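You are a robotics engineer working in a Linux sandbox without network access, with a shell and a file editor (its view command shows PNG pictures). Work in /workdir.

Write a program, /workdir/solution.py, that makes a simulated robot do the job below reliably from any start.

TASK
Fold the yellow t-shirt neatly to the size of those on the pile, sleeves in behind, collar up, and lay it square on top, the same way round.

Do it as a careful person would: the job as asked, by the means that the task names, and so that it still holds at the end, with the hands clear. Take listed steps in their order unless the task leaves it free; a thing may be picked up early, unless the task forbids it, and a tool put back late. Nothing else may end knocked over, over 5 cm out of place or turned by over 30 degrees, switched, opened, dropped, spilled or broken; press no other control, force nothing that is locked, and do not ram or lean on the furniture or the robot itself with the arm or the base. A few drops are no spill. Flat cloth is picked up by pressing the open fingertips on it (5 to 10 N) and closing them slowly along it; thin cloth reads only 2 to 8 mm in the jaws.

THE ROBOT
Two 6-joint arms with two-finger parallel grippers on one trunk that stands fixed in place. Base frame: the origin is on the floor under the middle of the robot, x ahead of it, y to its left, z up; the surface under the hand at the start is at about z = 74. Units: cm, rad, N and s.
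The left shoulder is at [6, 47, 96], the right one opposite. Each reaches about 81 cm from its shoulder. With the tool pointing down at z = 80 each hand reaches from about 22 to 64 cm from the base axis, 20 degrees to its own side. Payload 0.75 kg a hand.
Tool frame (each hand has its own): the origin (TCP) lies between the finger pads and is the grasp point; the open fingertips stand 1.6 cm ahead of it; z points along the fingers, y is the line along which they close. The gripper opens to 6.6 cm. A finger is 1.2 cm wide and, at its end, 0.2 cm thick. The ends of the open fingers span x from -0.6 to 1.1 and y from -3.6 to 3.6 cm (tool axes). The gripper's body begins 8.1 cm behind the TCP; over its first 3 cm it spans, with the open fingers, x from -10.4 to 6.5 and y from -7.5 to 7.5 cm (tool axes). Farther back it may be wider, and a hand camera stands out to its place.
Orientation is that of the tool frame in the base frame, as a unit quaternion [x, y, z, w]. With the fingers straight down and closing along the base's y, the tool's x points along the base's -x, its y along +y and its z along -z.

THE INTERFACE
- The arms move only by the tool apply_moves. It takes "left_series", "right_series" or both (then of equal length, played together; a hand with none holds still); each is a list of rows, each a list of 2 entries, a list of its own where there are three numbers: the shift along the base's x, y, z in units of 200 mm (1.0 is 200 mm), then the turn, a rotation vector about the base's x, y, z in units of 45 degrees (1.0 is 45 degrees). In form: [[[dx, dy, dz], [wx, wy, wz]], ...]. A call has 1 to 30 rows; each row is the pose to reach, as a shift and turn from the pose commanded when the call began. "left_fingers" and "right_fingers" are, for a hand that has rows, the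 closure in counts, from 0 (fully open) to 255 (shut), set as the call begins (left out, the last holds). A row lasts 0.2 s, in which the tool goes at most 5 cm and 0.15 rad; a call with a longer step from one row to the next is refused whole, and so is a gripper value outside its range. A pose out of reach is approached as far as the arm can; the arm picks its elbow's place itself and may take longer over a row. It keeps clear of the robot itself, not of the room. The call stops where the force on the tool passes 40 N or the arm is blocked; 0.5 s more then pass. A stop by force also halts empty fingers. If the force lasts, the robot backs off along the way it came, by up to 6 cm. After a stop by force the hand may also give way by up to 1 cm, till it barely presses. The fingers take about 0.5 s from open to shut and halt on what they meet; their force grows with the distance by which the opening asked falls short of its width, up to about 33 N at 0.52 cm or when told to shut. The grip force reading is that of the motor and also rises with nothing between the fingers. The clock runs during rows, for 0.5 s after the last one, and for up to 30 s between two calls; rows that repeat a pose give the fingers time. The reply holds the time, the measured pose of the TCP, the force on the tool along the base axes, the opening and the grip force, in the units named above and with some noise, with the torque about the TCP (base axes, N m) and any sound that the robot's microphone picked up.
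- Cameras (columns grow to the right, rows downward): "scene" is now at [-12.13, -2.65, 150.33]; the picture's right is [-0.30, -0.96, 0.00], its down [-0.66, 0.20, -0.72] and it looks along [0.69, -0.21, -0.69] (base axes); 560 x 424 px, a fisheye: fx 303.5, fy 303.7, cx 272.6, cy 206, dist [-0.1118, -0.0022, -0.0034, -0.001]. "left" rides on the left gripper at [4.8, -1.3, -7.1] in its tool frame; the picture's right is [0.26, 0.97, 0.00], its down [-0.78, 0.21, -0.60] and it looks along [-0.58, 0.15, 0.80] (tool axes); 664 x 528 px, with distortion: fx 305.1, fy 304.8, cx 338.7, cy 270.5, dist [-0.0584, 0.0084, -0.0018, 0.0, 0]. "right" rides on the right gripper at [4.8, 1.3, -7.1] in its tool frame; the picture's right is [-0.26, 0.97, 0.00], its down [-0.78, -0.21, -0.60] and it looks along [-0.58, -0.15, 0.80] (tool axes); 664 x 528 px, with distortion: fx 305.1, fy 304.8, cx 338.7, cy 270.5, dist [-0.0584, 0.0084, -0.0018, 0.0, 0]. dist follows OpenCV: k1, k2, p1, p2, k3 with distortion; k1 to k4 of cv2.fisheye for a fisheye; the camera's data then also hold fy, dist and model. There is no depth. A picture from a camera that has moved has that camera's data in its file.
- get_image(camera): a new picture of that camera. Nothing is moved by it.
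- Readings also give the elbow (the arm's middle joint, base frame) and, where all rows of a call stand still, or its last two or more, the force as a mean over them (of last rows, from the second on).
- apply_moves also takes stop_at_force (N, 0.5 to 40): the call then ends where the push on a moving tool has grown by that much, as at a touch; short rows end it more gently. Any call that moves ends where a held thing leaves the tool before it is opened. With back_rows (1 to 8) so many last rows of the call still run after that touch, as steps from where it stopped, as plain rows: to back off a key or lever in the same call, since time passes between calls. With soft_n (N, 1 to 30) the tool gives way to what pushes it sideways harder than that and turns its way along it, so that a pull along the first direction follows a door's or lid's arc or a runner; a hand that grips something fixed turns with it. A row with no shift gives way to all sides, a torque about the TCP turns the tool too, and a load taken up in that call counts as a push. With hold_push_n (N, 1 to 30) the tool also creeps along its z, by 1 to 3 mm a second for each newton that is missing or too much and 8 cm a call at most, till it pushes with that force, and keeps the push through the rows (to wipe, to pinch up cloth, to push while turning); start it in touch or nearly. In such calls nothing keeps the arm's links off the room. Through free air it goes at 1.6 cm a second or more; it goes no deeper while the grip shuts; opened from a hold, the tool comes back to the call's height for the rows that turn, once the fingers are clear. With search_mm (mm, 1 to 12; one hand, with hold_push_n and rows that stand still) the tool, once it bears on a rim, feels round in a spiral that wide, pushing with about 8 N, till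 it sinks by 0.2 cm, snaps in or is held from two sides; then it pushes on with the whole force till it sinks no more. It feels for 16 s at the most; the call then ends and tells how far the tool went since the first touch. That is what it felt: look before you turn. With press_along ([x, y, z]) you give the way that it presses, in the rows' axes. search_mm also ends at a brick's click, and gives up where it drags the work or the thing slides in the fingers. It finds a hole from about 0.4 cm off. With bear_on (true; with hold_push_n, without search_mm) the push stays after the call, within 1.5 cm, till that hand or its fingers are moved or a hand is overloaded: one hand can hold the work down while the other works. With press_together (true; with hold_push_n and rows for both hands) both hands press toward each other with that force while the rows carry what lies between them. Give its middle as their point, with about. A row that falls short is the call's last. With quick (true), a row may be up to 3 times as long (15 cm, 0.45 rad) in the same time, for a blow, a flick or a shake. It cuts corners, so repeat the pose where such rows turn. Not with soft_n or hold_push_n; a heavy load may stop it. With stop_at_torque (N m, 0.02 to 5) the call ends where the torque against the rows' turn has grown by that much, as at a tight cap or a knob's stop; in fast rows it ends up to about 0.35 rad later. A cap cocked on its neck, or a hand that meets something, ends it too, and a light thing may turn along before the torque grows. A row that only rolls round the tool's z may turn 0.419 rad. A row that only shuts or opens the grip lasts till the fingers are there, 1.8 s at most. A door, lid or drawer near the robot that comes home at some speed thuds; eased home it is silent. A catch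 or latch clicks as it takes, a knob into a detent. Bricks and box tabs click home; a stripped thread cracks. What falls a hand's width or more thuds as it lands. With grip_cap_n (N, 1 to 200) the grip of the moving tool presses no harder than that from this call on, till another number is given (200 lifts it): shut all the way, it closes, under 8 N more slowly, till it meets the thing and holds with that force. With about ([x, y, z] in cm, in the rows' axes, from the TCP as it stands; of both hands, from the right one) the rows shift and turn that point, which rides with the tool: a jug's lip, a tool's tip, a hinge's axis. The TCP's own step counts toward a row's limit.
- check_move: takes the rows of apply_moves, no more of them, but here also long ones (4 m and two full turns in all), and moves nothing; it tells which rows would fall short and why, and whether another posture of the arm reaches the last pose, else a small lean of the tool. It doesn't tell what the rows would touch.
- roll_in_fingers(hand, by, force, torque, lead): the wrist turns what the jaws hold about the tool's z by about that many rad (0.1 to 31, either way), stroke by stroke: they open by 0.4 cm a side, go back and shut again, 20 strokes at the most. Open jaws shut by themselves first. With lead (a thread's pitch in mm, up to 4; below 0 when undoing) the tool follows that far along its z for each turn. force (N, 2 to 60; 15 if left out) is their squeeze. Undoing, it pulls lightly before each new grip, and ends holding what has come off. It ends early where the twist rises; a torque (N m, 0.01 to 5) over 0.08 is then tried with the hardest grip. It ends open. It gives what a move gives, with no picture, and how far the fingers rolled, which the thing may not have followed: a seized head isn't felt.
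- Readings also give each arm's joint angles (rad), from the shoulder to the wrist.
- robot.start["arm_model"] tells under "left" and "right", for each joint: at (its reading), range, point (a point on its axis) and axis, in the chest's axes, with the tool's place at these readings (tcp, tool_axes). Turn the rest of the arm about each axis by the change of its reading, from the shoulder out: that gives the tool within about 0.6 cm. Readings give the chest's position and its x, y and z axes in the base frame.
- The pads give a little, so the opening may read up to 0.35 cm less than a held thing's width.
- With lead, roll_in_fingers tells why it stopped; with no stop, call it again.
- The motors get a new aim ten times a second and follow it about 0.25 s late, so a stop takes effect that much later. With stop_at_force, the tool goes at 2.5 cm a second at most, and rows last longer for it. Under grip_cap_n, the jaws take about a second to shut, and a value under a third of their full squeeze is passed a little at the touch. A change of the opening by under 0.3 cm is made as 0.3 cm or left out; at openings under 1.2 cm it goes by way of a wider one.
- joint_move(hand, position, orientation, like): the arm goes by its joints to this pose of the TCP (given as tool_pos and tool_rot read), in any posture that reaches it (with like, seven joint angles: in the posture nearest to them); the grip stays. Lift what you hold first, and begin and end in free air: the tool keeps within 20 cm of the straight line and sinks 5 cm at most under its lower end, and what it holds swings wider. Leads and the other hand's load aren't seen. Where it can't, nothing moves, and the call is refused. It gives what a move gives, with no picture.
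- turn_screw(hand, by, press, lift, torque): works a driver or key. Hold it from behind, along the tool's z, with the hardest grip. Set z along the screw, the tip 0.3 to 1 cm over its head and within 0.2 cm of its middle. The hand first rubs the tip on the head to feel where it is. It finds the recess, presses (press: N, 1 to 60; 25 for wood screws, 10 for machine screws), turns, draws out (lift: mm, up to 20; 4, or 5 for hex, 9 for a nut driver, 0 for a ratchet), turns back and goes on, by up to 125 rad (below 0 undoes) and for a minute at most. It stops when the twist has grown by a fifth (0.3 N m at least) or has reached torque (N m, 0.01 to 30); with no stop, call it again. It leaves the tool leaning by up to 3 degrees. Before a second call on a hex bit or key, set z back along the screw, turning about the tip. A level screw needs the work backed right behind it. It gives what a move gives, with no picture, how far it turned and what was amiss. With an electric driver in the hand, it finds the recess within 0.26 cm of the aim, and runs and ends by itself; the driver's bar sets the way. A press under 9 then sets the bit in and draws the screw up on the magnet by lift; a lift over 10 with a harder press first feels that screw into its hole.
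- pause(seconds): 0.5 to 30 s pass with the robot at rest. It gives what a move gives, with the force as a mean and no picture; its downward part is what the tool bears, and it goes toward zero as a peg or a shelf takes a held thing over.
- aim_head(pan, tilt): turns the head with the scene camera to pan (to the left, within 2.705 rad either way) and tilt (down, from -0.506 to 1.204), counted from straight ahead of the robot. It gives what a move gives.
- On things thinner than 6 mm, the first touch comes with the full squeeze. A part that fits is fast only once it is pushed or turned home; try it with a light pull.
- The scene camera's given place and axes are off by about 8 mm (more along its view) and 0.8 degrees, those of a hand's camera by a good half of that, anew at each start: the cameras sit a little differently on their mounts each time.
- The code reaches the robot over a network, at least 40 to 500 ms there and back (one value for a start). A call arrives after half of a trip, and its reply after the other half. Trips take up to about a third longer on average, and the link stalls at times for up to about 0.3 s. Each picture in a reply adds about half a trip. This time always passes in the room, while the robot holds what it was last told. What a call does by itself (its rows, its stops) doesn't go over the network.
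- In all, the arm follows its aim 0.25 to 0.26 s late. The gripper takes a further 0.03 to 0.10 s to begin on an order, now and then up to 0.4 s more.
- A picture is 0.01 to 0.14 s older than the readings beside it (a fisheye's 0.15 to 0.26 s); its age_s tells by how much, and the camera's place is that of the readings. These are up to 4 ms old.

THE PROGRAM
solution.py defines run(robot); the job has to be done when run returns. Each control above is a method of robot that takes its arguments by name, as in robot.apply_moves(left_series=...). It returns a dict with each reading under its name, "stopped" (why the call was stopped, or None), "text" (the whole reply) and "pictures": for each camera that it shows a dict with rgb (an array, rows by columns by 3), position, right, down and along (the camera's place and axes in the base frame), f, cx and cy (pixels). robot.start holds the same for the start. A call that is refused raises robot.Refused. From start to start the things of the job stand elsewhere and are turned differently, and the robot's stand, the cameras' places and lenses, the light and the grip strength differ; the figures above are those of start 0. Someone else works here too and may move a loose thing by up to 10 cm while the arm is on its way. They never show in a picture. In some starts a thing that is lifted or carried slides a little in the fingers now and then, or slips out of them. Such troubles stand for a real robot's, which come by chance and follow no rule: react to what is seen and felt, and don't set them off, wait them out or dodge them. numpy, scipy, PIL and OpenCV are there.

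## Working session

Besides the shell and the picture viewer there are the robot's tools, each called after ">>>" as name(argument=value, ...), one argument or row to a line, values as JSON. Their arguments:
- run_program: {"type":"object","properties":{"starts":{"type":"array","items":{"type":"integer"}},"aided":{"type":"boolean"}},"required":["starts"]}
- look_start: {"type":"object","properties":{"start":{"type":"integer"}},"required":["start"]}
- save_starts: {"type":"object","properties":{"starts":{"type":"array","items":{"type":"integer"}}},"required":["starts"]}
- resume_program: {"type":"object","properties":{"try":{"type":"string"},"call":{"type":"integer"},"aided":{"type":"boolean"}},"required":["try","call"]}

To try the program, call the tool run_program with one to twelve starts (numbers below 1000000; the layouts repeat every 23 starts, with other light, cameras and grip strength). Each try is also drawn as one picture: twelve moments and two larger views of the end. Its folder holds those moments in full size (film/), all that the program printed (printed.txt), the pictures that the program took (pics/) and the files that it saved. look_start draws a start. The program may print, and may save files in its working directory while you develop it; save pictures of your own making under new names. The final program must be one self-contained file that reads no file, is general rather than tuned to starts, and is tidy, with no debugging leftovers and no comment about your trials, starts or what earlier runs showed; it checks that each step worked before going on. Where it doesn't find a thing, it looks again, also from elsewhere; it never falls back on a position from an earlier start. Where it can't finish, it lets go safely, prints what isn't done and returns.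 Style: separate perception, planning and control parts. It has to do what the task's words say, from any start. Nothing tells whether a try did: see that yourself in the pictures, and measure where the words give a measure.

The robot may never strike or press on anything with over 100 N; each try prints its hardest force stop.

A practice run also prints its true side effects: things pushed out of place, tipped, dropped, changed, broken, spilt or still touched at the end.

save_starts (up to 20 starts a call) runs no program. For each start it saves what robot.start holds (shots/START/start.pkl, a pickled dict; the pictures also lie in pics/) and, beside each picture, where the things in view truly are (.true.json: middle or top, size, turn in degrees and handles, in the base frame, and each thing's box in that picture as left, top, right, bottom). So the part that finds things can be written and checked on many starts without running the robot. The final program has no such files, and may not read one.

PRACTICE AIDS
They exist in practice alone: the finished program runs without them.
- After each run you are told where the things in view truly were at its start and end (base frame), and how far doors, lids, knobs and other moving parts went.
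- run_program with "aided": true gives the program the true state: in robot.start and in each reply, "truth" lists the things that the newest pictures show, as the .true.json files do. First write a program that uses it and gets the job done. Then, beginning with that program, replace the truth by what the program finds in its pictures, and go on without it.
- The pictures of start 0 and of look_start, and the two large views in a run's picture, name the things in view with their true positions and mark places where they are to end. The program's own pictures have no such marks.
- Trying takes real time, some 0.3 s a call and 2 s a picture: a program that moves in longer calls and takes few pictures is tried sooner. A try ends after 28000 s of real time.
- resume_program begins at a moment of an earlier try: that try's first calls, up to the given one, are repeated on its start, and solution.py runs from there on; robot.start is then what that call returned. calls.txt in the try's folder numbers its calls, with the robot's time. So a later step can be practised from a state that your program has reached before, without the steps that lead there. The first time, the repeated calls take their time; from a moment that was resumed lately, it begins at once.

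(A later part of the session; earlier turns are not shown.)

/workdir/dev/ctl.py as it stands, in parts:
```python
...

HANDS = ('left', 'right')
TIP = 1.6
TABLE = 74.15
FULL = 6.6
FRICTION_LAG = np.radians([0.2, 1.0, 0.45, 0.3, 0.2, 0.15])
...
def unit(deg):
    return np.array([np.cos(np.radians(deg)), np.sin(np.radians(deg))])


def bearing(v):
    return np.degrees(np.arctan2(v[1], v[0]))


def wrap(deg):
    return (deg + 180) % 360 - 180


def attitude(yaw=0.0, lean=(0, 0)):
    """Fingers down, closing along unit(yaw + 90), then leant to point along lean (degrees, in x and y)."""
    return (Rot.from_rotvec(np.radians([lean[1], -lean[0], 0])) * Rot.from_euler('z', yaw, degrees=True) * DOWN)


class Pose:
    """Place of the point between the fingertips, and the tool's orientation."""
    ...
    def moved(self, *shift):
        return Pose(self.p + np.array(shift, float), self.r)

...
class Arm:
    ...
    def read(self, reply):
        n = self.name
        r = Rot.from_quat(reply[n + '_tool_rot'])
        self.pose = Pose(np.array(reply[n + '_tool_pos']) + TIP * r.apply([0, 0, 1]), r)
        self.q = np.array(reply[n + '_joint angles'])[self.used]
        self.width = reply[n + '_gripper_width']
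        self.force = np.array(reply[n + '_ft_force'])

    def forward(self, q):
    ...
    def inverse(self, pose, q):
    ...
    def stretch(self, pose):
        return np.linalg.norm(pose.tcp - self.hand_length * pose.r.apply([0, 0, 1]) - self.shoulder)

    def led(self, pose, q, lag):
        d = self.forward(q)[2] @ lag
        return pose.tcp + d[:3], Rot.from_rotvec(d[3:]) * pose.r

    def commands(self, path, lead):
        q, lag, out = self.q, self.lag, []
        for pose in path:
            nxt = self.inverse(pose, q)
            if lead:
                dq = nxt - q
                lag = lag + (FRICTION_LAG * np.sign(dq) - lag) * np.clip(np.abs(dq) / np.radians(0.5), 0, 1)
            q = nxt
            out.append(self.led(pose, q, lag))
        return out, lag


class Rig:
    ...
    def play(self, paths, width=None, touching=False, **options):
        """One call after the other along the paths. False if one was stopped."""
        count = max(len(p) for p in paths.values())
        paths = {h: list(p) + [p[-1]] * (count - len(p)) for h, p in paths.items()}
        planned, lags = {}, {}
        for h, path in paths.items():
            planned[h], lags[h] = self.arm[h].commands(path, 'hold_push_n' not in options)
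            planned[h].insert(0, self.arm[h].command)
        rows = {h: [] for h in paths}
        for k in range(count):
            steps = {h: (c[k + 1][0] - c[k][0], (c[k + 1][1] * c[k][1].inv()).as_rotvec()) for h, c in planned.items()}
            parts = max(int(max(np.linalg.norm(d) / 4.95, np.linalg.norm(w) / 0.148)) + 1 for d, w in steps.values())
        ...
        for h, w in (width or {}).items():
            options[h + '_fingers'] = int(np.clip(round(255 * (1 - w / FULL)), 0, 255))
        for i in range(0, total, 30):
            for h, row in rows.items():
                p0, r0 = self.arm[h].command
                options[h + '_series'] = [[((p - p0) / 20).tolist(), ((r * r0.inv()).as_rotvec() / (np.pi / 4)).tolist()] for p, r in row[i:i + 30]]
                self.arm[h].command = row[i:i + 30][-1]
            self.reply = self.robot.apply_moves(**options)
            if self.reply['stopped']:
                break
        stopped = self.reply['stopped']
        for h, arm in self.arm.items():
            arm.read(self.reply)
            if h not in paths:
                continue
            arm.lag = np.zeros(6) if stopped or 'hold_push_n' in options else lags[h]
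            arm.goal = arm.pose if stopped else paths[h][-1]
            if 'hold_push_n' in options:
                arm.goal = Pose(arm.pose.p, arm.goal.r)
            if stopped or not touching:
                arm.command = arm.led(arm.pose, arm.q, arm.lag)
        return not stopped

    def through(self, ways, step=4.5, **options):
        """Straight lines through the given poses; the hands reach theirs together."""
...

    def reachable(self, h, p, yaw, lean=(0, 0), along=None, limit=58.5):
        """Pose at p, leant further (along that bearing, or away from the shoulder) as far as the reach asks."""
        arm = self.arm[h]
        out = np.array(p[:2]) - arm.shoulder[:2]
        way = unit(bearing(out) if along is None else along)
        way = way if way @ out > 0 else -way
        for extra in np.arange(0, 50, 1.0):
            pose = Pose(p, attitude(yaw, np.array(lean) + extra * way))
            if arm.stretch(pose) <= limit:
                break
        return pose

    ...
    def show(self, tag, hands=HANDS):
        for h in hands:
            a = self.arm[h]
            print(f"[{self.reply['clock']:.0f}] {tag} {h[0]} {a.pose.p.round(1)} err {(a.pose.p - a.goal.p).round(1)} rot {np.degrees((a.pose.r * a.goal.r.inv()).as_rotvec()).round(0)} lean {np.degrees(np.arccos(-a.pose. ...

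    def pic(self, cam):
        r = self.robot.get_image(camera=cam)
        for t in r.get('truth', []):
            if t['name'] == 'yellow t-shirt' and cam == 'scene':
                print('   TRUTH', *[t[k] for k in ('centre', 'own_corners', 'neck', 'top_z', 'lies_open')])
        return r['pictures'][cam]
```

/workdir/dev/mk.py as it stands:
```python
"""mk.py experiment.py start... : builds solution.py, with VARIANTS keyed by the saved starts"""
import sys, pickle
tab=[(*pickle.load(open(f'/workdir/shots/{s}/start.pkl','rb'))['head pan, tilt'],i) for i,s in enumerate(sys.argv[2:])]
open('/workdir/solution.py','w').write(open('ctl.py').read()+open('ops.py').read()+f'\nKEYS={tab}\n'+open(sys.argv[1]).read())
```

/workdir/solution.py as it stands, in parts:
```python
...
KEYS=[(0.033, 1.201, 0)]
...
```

View /workdir/m.png

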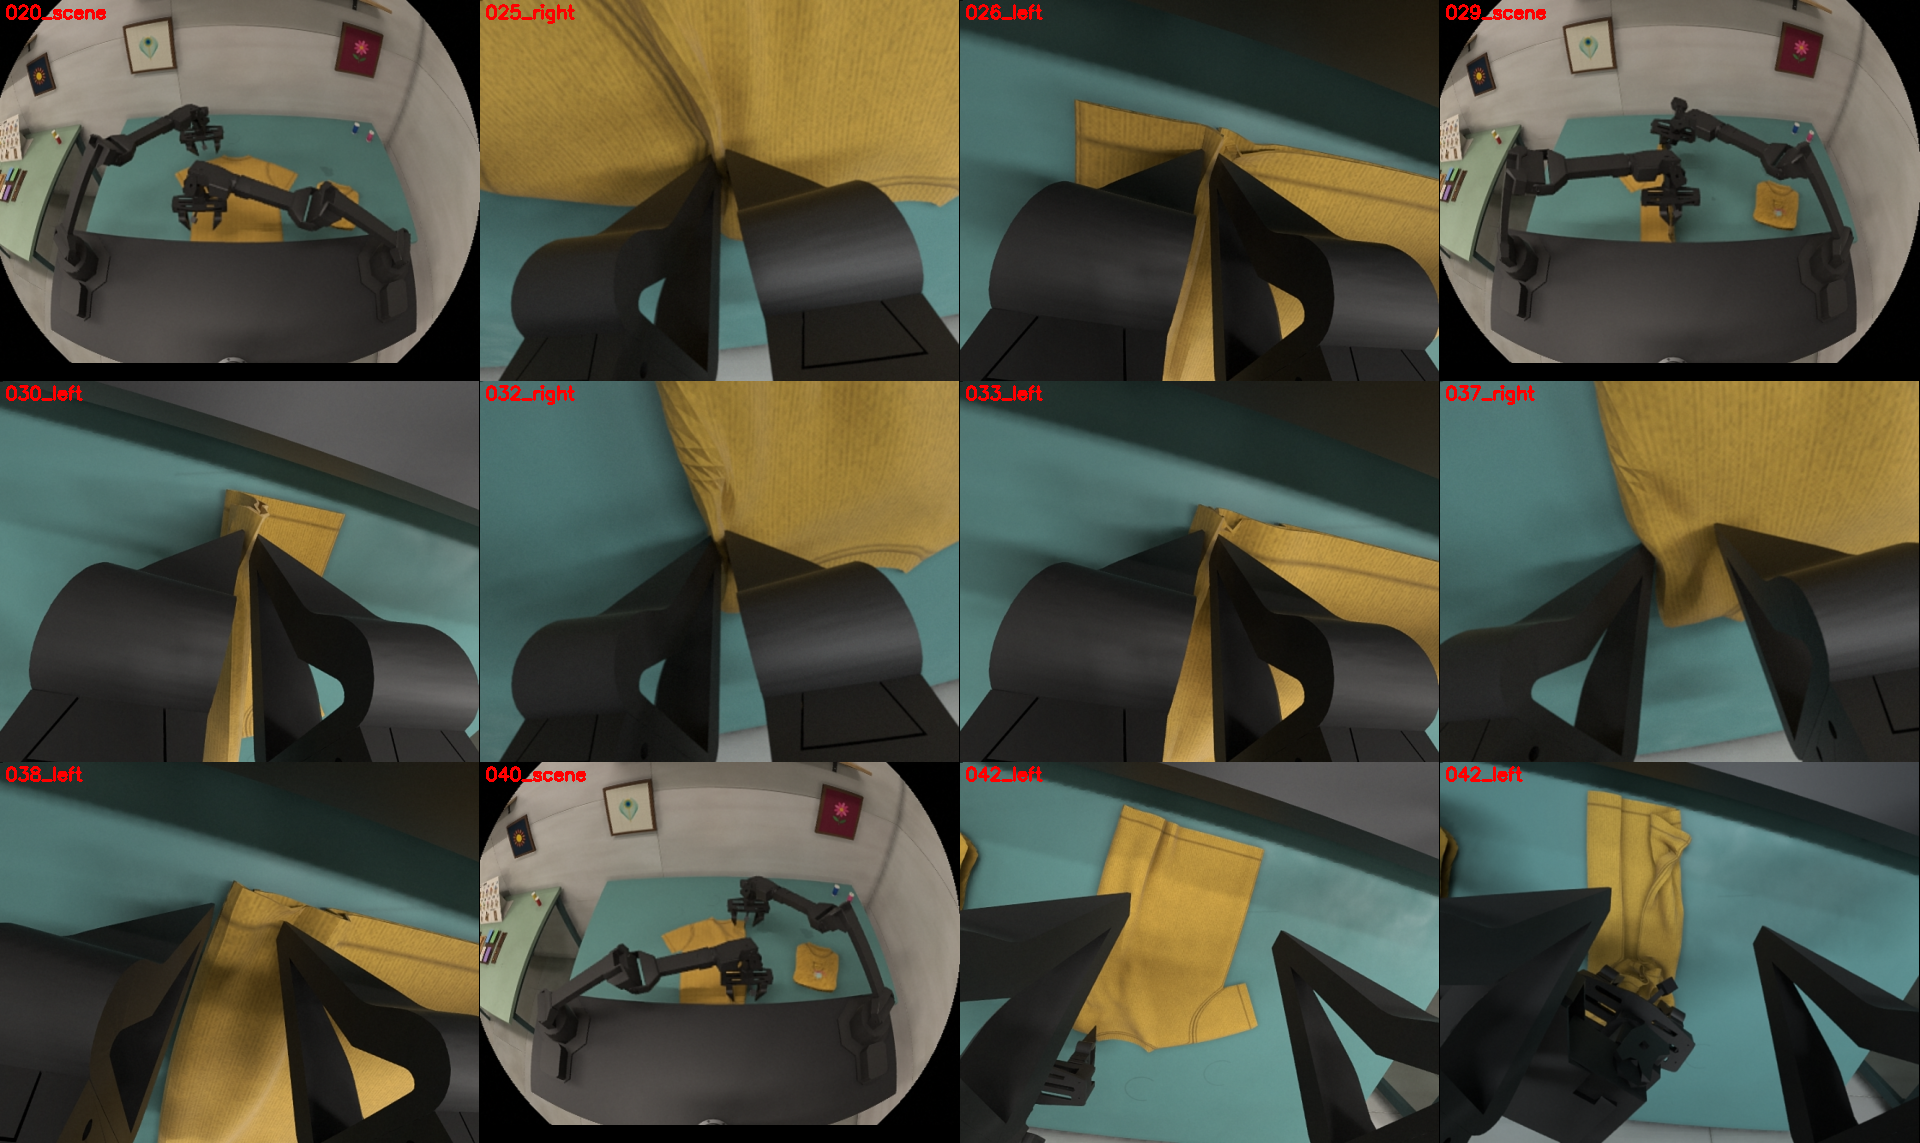

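```bash
cd /workdir/dev; python3 - <<'EOF'
s=open('ctl.py').read()
s=s.replace('''    def led(self, pose, q, lag):''','''    def within_reach(self, pose, limit=58.8):
        """The pose, leant away from the shoulder as far as the arm's length asks."""
        out = pose.p - self.shoulder
        axis = np.cross(pose.r.apply([0, 0, 1]), out)
        axis /= np.linalg.norm(axis)
        for angle in np.radians(np.arange(0, 80, 0.5)):
            leant = Pose(pose.p, Rot.from_rotvec(axis * angle) * pose.r)
            if self.stretch(leant) <= limit:
                break
        return leant

    def led(self, pose, q, lag):''')
s=s.replace("paths = {h: list(p) + [p[-1]] * (count - len(p)) for h, p in paths.items()}","paths = {h: [self.arm[h].within_reach(x) for x in list(p) + [p[-1]] * (count - len(p))] for h, p in paths.items()}")
s=s.replace('''            if self.reply['stopped']:
                break
        stopped = self.reply['stopped']
''','''            stopped = self.reply['stopped'] or next((f'{k}: {v}' for k, v in self.reply.items() if 'approached as far' in k), None)
            if stopped:
                log('STOP', stopped)
                break
''')
s=s.replace('''            arm.lag = np.zeros(6) if stopped or 'hold_push_n' in options else lags[h]
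''','''            arm.lag = np.zeros(6) if stopped else lags[h]
            if 'hold_push_n' in options and not stopped:
                sink = np.linalg.lstsq(arm.forward(arm.q)[2], [0, 0, -0.5, 0, 0, 0], rcond=None)[0]
                arm.lag = sink + FRICTION_LAG * np.clip(sink / np.radians(0.2), -1, 1)
''')
s=s.replace('''    def commands(self, path, lead):
        q, lag, out = self.q, self.lag, []''','''    def commands(self, path, lead):
        q, lag, out = self.inverse(self.goal, self.q), self.lag, []''')
s=s.replace("limit=58.5):\n        \"\"\"Pose at p","limit=57.5):\n        \"\"\"Pose at p")
s=s.replace('            print(f"[','            log(f"[').replace("print('   TRUTH'","log('   TRUTH'")
s=s.replace("HANDS = ('left', 'right')","def log(*a):\n    with open('log.txt', 'a') as f: print(*a, file=f)\n\nHANDS = ('left', 'right')")
s=s.replace(" {self.reply['stopped'] or ''}\")","\")")
open('ctl.py','w').write(s)
EOF
cat > ops.py <<'EOF'


def pinch(b, poses, opening=5, force=7, pics=True, level=TABLE):
    hs = list(poses)
    b.through({h: [b.arm[h].goal.at(max(82, b.arm[h].goal.p[2])), p.at(level + 8), p.at(level + 0.6)] for h, p in poses.items()}, step=[4.5, 4.5, 2.5], width={h: opening for h in hs}); b.show('above', hs)
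    b.play({h: [poses[h].at(b.arm[h].goal.p[2])] * 5 for h in hs}, hold_push_n=force); b.show('press', hs)
    b.play({h: [b.arm[h].goal] * 6 for h in hs}, width={h: 0 for h in hs}, hold_push_n=force, grip_cap_n=30); b.show('closed', hs)
    if pics:
        for h in hs: b.pic(h)


def park(b, pic=True):
    b.through({h: [b.arm[h].goal.at(max(84, b.arm[h].goal.p[2])), Pose([32, s * 36, 98], attitude(-s * 20))] for h, s in (('left', 1), ('right', -1))}, width={h: FULL for h in HANDS})
    if pic: b.pic('scene')


def key(robot, table):
    pan = robot.start['head pan, tilt']
    return min(table, key=lambda e: abs(e[0] - pan[0]) + abs(e[1] - pan[1]))[2]


def truth(robot):
    t = robot.get_image(camera='scene')['truth']
    shirt = [x for x in t if x['name'] == 'yellow t-shirt'][0]
    pile = max([x for x in t if x['name'] != 'yellow t-shirt'], key=lambda x: x['centre'][2])
    return shirt, pile


def xyz(p, z): return np.array([p[0], p[1], z])
EOF
cat > e6.py <<'EOF'
def probe(robot, b):
    h = 'left'; a = b.arm[h]
    for yaw, lean in ((0, (0, 0)), (0, (15, 0)), (0, (30, 0)), (0, (-15, 0)), (-45, (0, 0)), (-45, (14, -14)), (-90, (0, 0)), (-90, (0, -25)), (-135, (0, 0)), (-180, (0, 0)), (90, (0, 0)), (-90, (30, 0))):
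        lo, hi, why = 12, 36, ''
        for _ in range(5):
            x = (lo + hi) / 2; rows = []
            for pose in (Pose([36, 10, 90], attitude(yaw / 2, lean)), Pose([36, 10, 85], attitude(yaw, lean)), Pose([36, 10, 74.3], attitude(yaw, lean)), Pose([x, 10, 74.3], attitude(yaw, lean))):
                rows.append([((pose.tcp - a.command[0]) / 20).tolist(), ((pose.r * a.command[1].inv()).as_rotvec() / (np.pi / 4)).tolist()])
            t = robot.check_move(left_series=rows)['text']
            if 'every row' in t: hi = x
            else: lo = x; why = t
        log(yaw, lean, hi, why[:150])


def tuck(b, pts, inward, H, op=5, lean=0, out=0.0, pics=True):
    """pts: hand -> xy on the crease"""
    yaw = wrap(2 * (bearing(inward) - 90)) / 2
    base = {h: b.reachable(h, xyz(p, TABLE), yaw, along=yaw) for h, p in pts.items()}
    pinch(b, base, op, pics=False)
    at = lambda h, k, dz=0, o=0, l=0: Pose(xyz(pts[h] + inward * (H[h] * k - o), TABLE + H[h] * k + dz), Rot.from_rotvec(np.radians(l) * np.array([inward[1], -inward[0], 0])) * base[h].r)
    b.through({h: [at(h, 0.1, 1), at(h, 1, 0.5)] for h in pts}, step=2.2); b.show('up')
    b.through({h: [at(h, 0.5, 0, 1, lean / 2), at(h, 0, 0.8, out, lean)] for h in pts}, step=1.8); b.show('down')
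    b.play({h: [b.arm[h].goal] for h in pts}, width={h: 2.5 for h in pts})
    b.through({h: [b.arm[h].goal.moved(*(-inward * 2.5), 0), b.arm[h].goal.moved(*(-inward * 3.5), 6)] for h in pts}, step=2.2)


def run(robot):
    b = Rig(robot); v = key(robot, KEYS); log('variant', v)
    robot.aim_head(pan=0.0, tilt=0.9)
    if v == 0: return probe(robot, b)
    shirt, pile = truth(robot)
    c = np.array(shirt['own_corners'])[:, :2]; o = (c[0] + c[1]) / 2; ev = (c[1] - c[0]) / np.linalg.norm(c[1] - c[0]); eu = np.array([ev[1], -ev[0]])
    P = lambda u, w: o + u * eu + w * ev
    if v < 5:
        for s, far, near in ((1, 'left', 'right'), (-1, 'right', 'left')):
            tuck(b, {far: P(33.5, 9 * s), near: P(4.5, 9 * s)}, -s * ev, {far: 13, near: 8}, op=(5, 5, 4, 4)[v - 1], out=(0, 1, 0.5, 1)[v - 1])
            park(b)
            shirt, _ = truth(robot)
        b.through({'left': [Pose([28, 3, 100], attitude(0, (-15, 0)))]}); b.pic('left'); park(b, False)
        h = 'right'; yaw = 90
        mid = np.array([shirt['neck'][0] - 19.5, -1])
        pinch(b, {h: b.reachable(h, xyz(mid, TABLE + 0.3), yaw, along=90)}, (6.6, 5, 6.6, 5)[v - 1], level=TABLE + 0.4)
        b.through({h: [b.arm[h].goal.moved(0, 0, 3), Pose(xyz(mid + [0, -6], 100), attitude(yaw))]}, step=2); b.show('up', [h]); b.pic('scene'); b.pic('left')
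        e = unit(pile['yaw'] + 90); pc = np.array(pile['centre'][:2]); py = bearing(e) + 90
        b.through({h: [Pose(xyz(pc + e * 10, 100), attitude(py))]}, step=3); b.show('over', [h]); b.pic('scene')
        ln = (0, 0, 30, 30)[v - 1]
        b.through({h: [Pose(xyz(pc + e * 10, 97), attitude(py)), Pose(xyz(pc + e * 2, 89), attitude(py, e * ln / 2)), Pose(xyz(pc - e * 8.5, 79.3), attitude(py, e * ln))]}, step=1.5); b.show('laid', [h]); b.pic('scene'); b.pic(h)
        b.play({h: [b.arm[h].goal]}, width={h: 3})
        b.through({h: [b.arm[h].goal.moved(*(-e * 2.5), 0), b.arm[h].goal.moved(*(-e * 3), 8)]}, step=2)
        b.through({h: [Pose(xyz(pc - e * 8, 100), attitude(bearing(e), -e * 10))]}, width={h: FULL}); b.pic(h)
        park(b)
        return
    s = 1 if o[1] < 1 else -1
    far, near = ('left', 'right') if s > 0 else ('right', 'left')
    d = 3.6
    sl, hm = np.array([30.6 - 0.31 * d, 23 - 0.95 * d]), np.array([0.71 * d, 15.1 - 0.71 * d])
    g = {far: P(sl[0], s * sl[1]), near: P(hm[0], s * hm[1])}
    yaw = {far: bearing(eu) - s * 18, near: bearing(eu) + s * 45}
    pinch(b, {h: b.reachable(h, xyz(g[h], TABLE), yaw[h], along=yaw[h]) for h in g}, 4.2)
    L = np.linalg.norm(g[far] - g[near]) - 2.5; a0 = bearing(g[far] - g[near]); m0 = (g[far] + g[near]) / 2
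    def line(m, a, z, tilt=0, lean=(0, 0), extra=0):
        return {h: Pose(xyz(m + k * unit(a) * (L + extra) / 2, z + k * tilt), attitude(yaw[h] + a - a0, lean)) for h, k in ((far, 1), (near, -1))}
    def go(*ls, **kw): b.through({h: [l[h] for l in ls] for h in g}, **kw)
    yc = 8.0
    go(line(m0 - s * ev * 1, a0, 78, extra=2), line(m0 - s * ev * 5, a0, 92, 2, extra=2), line(np.array([36, yc / 2]), s * 50, 108, 3, (25, 0), extra=2), step=3); b.show('up'); b.pic('scene')
    go(line(np.array([23, yc - 3]), s * 90, 115, 3, (20, 0), extra=2), step=3); b.show('hang'); b.pic('scene')
    go(line(np.array([25, yc - 3]), s * 90, 110, 3, (10, 0), extra=2), line(np.array([42, yc - 3]), s * 90, 91, 2, (0, 0), extra=2), step=2.5); b.show('half'); b.pic('scene')
    go(line(np.array([57, yc - 3]), s * 90, 77, 0, (0, 0), extra=2), line(np.array([59, yc - 3]), s * 90, 75.3, 0, (0, 0), extra=2), step=2.5); b.show('laid'); b.pic('left'); b.pic('right')
    b.play({h: [b.arm[h].goal] for h in g}, width={h: 3 for h in g})
    b.through({h: [b.arm[h].goal.moved(1.5, 0, 0), b.arm[h].goal.moved(1.5, 0, 6)] for h in g}, step=2.2); b.pic('left'); b.pic('right')
    park(b)
EOF
python3 mk.py e6.py 29 15 38 61 84 0 5 10 18
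```

```text
(no output)
```

>>> run_program(
  starts=[29,15,38,61,84,0,5,10,18],
  aided=true,
)

```text
start 29: the program ran to its end; ended at 14 s after 61 calls; force stops 0; side effects: none; picture: runs/011_start29/film.png
truly, at the start (base frame, cm): yellow t-shirt middle [45.6, 4.0, 74.2], its own corners (two of the hem, then the upper outer ends) [[25.1, -11.1, 74.2], [25.1, 19.1, 74.3], [55.7, 27.0, 74.3], [55.7, -19.0, 74.3]], the middle of its top edge [63.6, 4.0, 74.2], 100% lying open; folded yellow t-shirt middle [36.8, -29.3, 77.0], turned -95.0 degrees; folded yellow t-shirt middle [37.2, -30.0, 75.0], turned -98.0 degrees
truly, at the end (base frame, cm): yellow t-shirt middle [45.6, 4.0, 74.2], its own corners (two of the hem, then the upper outer ends) [[25.1, -11.1, 74.2], [25.1, 19.1, 74.3], [55.7, 27.0, 74.3], [55.7, -19.0, 74.3]], the middle of its top edge [63.6, 4.0, 74.2], 100% lying open; folded yellow t-shirt middle [36.8, -29.3, 77.0], turned -95.0 degrees; folded yellow t-shirt middle [37.2, -30.0, 75.0], turned -98.0 degrees

start 15: the program ran to its end; ended at 69 s after 43 calls; force stops 0; side effects: none; picture: runs/011_start15/film.png
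truly, at the start (base frame, cm): yellow t-shirt middle [40.6, -1.0, 74.2], its own corners (two of the hem, then the upper outer ends) [[20.1, -16.1, 74.2], [20.1, 14.1, 74.3], [50.7, 22.0, 74.3], [50.7, -24.0, 74.3]], the middle of its top edge [58.6, -1.0, 74.2], 100% lying open; folded yellow t-shirt middle [34.6, -37.1, 77.0], turned -109.0 degrees; folded yellow t-shirt middle [34.6, -38.0, 75.0], turned -111.0 degrees
truly, at the end (base frame, cm): yellow t-shirt middle [35.5, -36.8, 79.7], its own corners (two of the hem, then the upper outer ends) [[41.6, -42.5, 78.2], [35.8, -35.2, 78.2], [47.6, -32.7, 74.1], [35.8, -46.8, 78.5]], the middle of its top edge [40.8, -41.8, 82.1], 29% lying open; folded yellow t-shirt middle [34.6, -37.1, 77.0], turned -109.0 degrees; folded yellow t-shirt middle [34.6, -38.0, 75.0], turned -111.0 degrees

start 38: the program ran to its end; ended at 68 s after 43 calls; force stops 0; side effects: none; picture: runs/011_start38/film.png
truly, at the start (base frame, cm): yellow t-shirt middle [40.6, -1.0, 74.2], its own corners (two of the hem, then the upper outer ends) [[20.1, -16.1, 74.2], [20.1, 14.1, 74.3], [50.7, 22.0, 74.3], [50.7, -24.0, 74.3]], the middle of its top edge [58.6, -1.0, 74.2], 100% lying open; folded yellow t-shirt middle [34.6, -37.1, 77.0], turned -109.0 degrees; folded yellow t-shirt middle [34.6, -38.0, 75.0], turned -111.0 degrees
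truly, at the end (base frame, cm): yellow t-shirt middle [36.3, -37.0, 79.6], its own corners (two of the hem, then the upper outer ends) [[41.1, -44.3, 78.2], [40.0, -31.9, 78.2], [45.3, -32.1, 74.7], [38.9, -49.4, 76.5]], the middle of its top edge [41.6, -39.4, 80.0], 31% lying open; folded yellow t-shirt middle [34.6, -37.1, 77.0], turned -109.0 degrees; folded yellow t-shirt middle [34.6, -38.0, 75.0], turned -111.0 degrees

start 61: the program ran to its end; ended at 65 s after 43 calls; force stops 0; side effects: none; picture: runs/011_start61/film.png
truly, at the start (base frame, cm): yellow t-shirt middle [40.6, -1.0, 74.2], its own corners (two of the hem, then the upper outer ends) [[20.1, -16.1, 74.2], [20.1, 14.1, 74.3], [50.7, 22.0, 74.3], [50.7, -24.0, 74.3]], the middle of its top edge [58.6, -1.0, 74.2], 100% lying open; folded yellow t-shirt middle [34.6, -37.1, 77.0], turned -109.0 degrees; folded yellow t-shirt middle [34.6, -38.0, 75.0], turned -111.0 degrees
truly, at the end (base frame, cm): yellow t-shirt middle [36.5, -38.2, 79.6], its own corners (two of the hem, then the upper outer ends) [[42.1, -43.3, 78.7], [40.3, -29.5, 78.1], [47.0, -35.3, 74.1], [37.8, -49.2, 75.4]], the middle of its top edge [42.0, -41.5, 79.6], 28% lying open; folded yellow t-shirt middle [34.6, -37.1, 77.0], turned -109.0 degrees; folded yellow t-shirt middle [34.6, -38.0, 75.0], turned -111.0 degrees

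start 84: the program ran to its end; ended at 66 s after 43 calls; force stops 0; side effects: none; picture: runs/011_start84/film.png
truly, at the start (base frame, cm): yellow t-shirt middle [40.6, -1.0, 74.2], its own corners (two of the hem, then the upper outer ends) [[20.1, -16.1, 74.2], [20.1, 14.1, 74.3], [50.7, 22.0, 74.3], [50.7, -24.0, 74.3]], the middle of its top edge [58.6, -1.0, 74.2], 100% lying open; folded yellow t-shirt middle [34.6, -37.1, 77.0], turned -109.0 degrees; folded yellow t-shirt middle [34.6, -38.0, 75.0], turned -111.0 degrees
truly, at the end (base frame, cm): yellow t-shirt middle [36.8, -37.0, 79.4], its own corners (two of the hem, then the upper outer ends) [[39.8, -44.0, 78.2], [40.8, -31.8, 78.2], [45.2, -34.2, 76.1], [37.7, -50.8, 74.2]], the middle of its top edge [44.1, -37.2, 80.6], 31% lying open; folded yellow t-shirt middle [34.6, -37.1, 77.0], turned -109.0 degrees; folded yellow t-shirt middle [34.6, -38.0, 75.0], turned -111.0 degrees

start 0: the program ran to its end; ended at 40 s after 22 calls; force stops 0; side effects: none; picture: runs/011_start0/film.png
truly, at the start (base frame, cm): yellow t-shirt middle [50.6, -11.0, 74.2], its own corners (two of the hem, then the upper outer ends) [[30.1, -26.1, 74.2], [30.1, 4.1, 74.3], [60.7, 12.0, 74.3], [60.7, -34.0, 74.3]], the middle of its top edge [68.6, -11.0, 74.2], 100% lying open; folded yellow t-shirt middle [45.3, -44.9, 77.0], turned -90.0 degrees; folded yellow t-shirt middle [45.9, -45.5, 75.0], turned -93.0 degrees
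truly, at the end (base frame, cm): yellow t-shirt middle [46.3, 5.2, 74.8], its own corners (two of the hem, then the upper outer ends) [[37.7, -17.4, 74.2], [57.0, -8.5, 75.6], [56.4, 18.2, 76.4], [26.0, 10.3, 74.1]], the middle of its top edge [43.6, 17.3, 74.2], 80% lying open; folded yellow t-shirt middle [45.3, -44.9, 77.0], turned -90.0 degrees; folded yellow t-shirt middle [45.9, -45.5, 75.0], turned -93.0 degrees

start 5: the program ran to its end; ended at 36 s after 22 calls; force stops 0; side effects: none; picture: runs/011_start5/film.png
truly, at the start (base frame, cm): yellow t-shirt middle [45.6, 9.0, 74.2], its own corners (two of the hem, then the upper outer ends) [[25.1, -6.1, 74.2], [25.1, 24.1, 74.3], [55.7, 32.0, 74.3], [55.7, -14.0, 74.3]], the middle of its top edge [63.6, 9.0, 74.2], 100% lying open; folded yellow t-shirt middle [39.4, -26.5, 77.0], turned -60.0 degrees; folded yellow t-shirt middle [40.1, -26.8, 75.0], turned -63.0 degrees
truly, at the end (base frame, cm): yellow t-shirt middle [42.9, 3.7, 74.9], its own corners (two of the hem, then the upper outer ends) [[56.8, 19.6, 74.4], [34.7, 23.1, 74.3], [27.4, -0.8, 74.1], [57.0, -9.0, 74.4]], the middle of its top edge [40.7, -8.4, 74.2], 79% lying open; folded yellow t-shirt middle [39.4, -26.5, 77.0], turned -60.0 degrees; folded yellow t-shirt middle [40.1, -26.8, 75.0], turned -63.0 degrees

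start 10: the program ran to its end; ended at 37 s after 22 calls; force stops 0; side effects: none; picture: runs/011_start10/film.png
truly, at the start (base frame, cm): yellow t-shirt middle [41.4, 14.4, 74.2], its own corners (two of the hem, then the upper outer ends) [[20.1, 0.5, 74.2], [21.8, 30.5, 74.2], [52.8, 36.8, 74.3], [50.2, -9.2, 74.3]], the middle of its top edge [59.4, 13.4, 74.2], 100% lying open; folded yellow t-shirt middle [34.7, -26.8, 77.0], turned -81.0 degrees; folded yellow t-shirt middle [35.4, -27.0, 75.0], turned -83.0 degrees
truly, at the end (base frame, cm): yellow t-shirt middle [41.4, 14.4, 74.2], its own corners (two of the hem, then the upper outer ends) [[20.1, 0.5, 74.2], [21.8, 30.5, 74.2], [52.8, 36.8, 74.3], [50.2, -9.2, 74.3]], the middle of its top edge [59.4, 13.4, 74.2], 100% lying open; folded yellow t-shirt middle [34.7, -26.8, 77.0], turned -81.0 degrees; folded yellow t-shirt middle [35.4, -27.0, 75.0], turned -83.0 degrees

start 18: the program ran to its end; ended at 31 s after 22 calls; force stops 0; side effects: none; picture: runs/011_start18/film.png
truly, at the start (base frame, cm): yellow t-shirt middle [45.6, -6.0, 74.2], its own corners (two of the hem, then the upper outer ends) [[25.1, -21.1, 74.2], [25.1, 9.1, 74.3], [55.7, 17.0, 74.3], [55.7, -29.0, 74.3]], the middle of its top edge [63.6, -6.0, 74.2], 100% lying open; folded yellow t-shirt middle [42.5, -41.5, 77.0], turned -76.0 degrees; folded yellow t-shirt middle [43.2, -41.6, 75.0], turned -79.0 degrees
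truly, at the end (base frame, cm): yellow t-shirt middle [45.6, 3.7, 74.5], its own corners (two of the hem, then the upper outer ends) [[38.9, -20.2, 74.2], [56.9, -9.7, 75.7], [60.0, 19.8, 76.4], [28.6, 5.2, 74.1]], the middle of its top edge [39.8, 19.9, 74.2], 91% lying open; folded yellow t-shirt middle [42.5, -41.5, 77.0], turned -76.0 degrees; folded yellow t-shirt middle [43.2, -41.6, 75.0], turned -79.0 degrees
```

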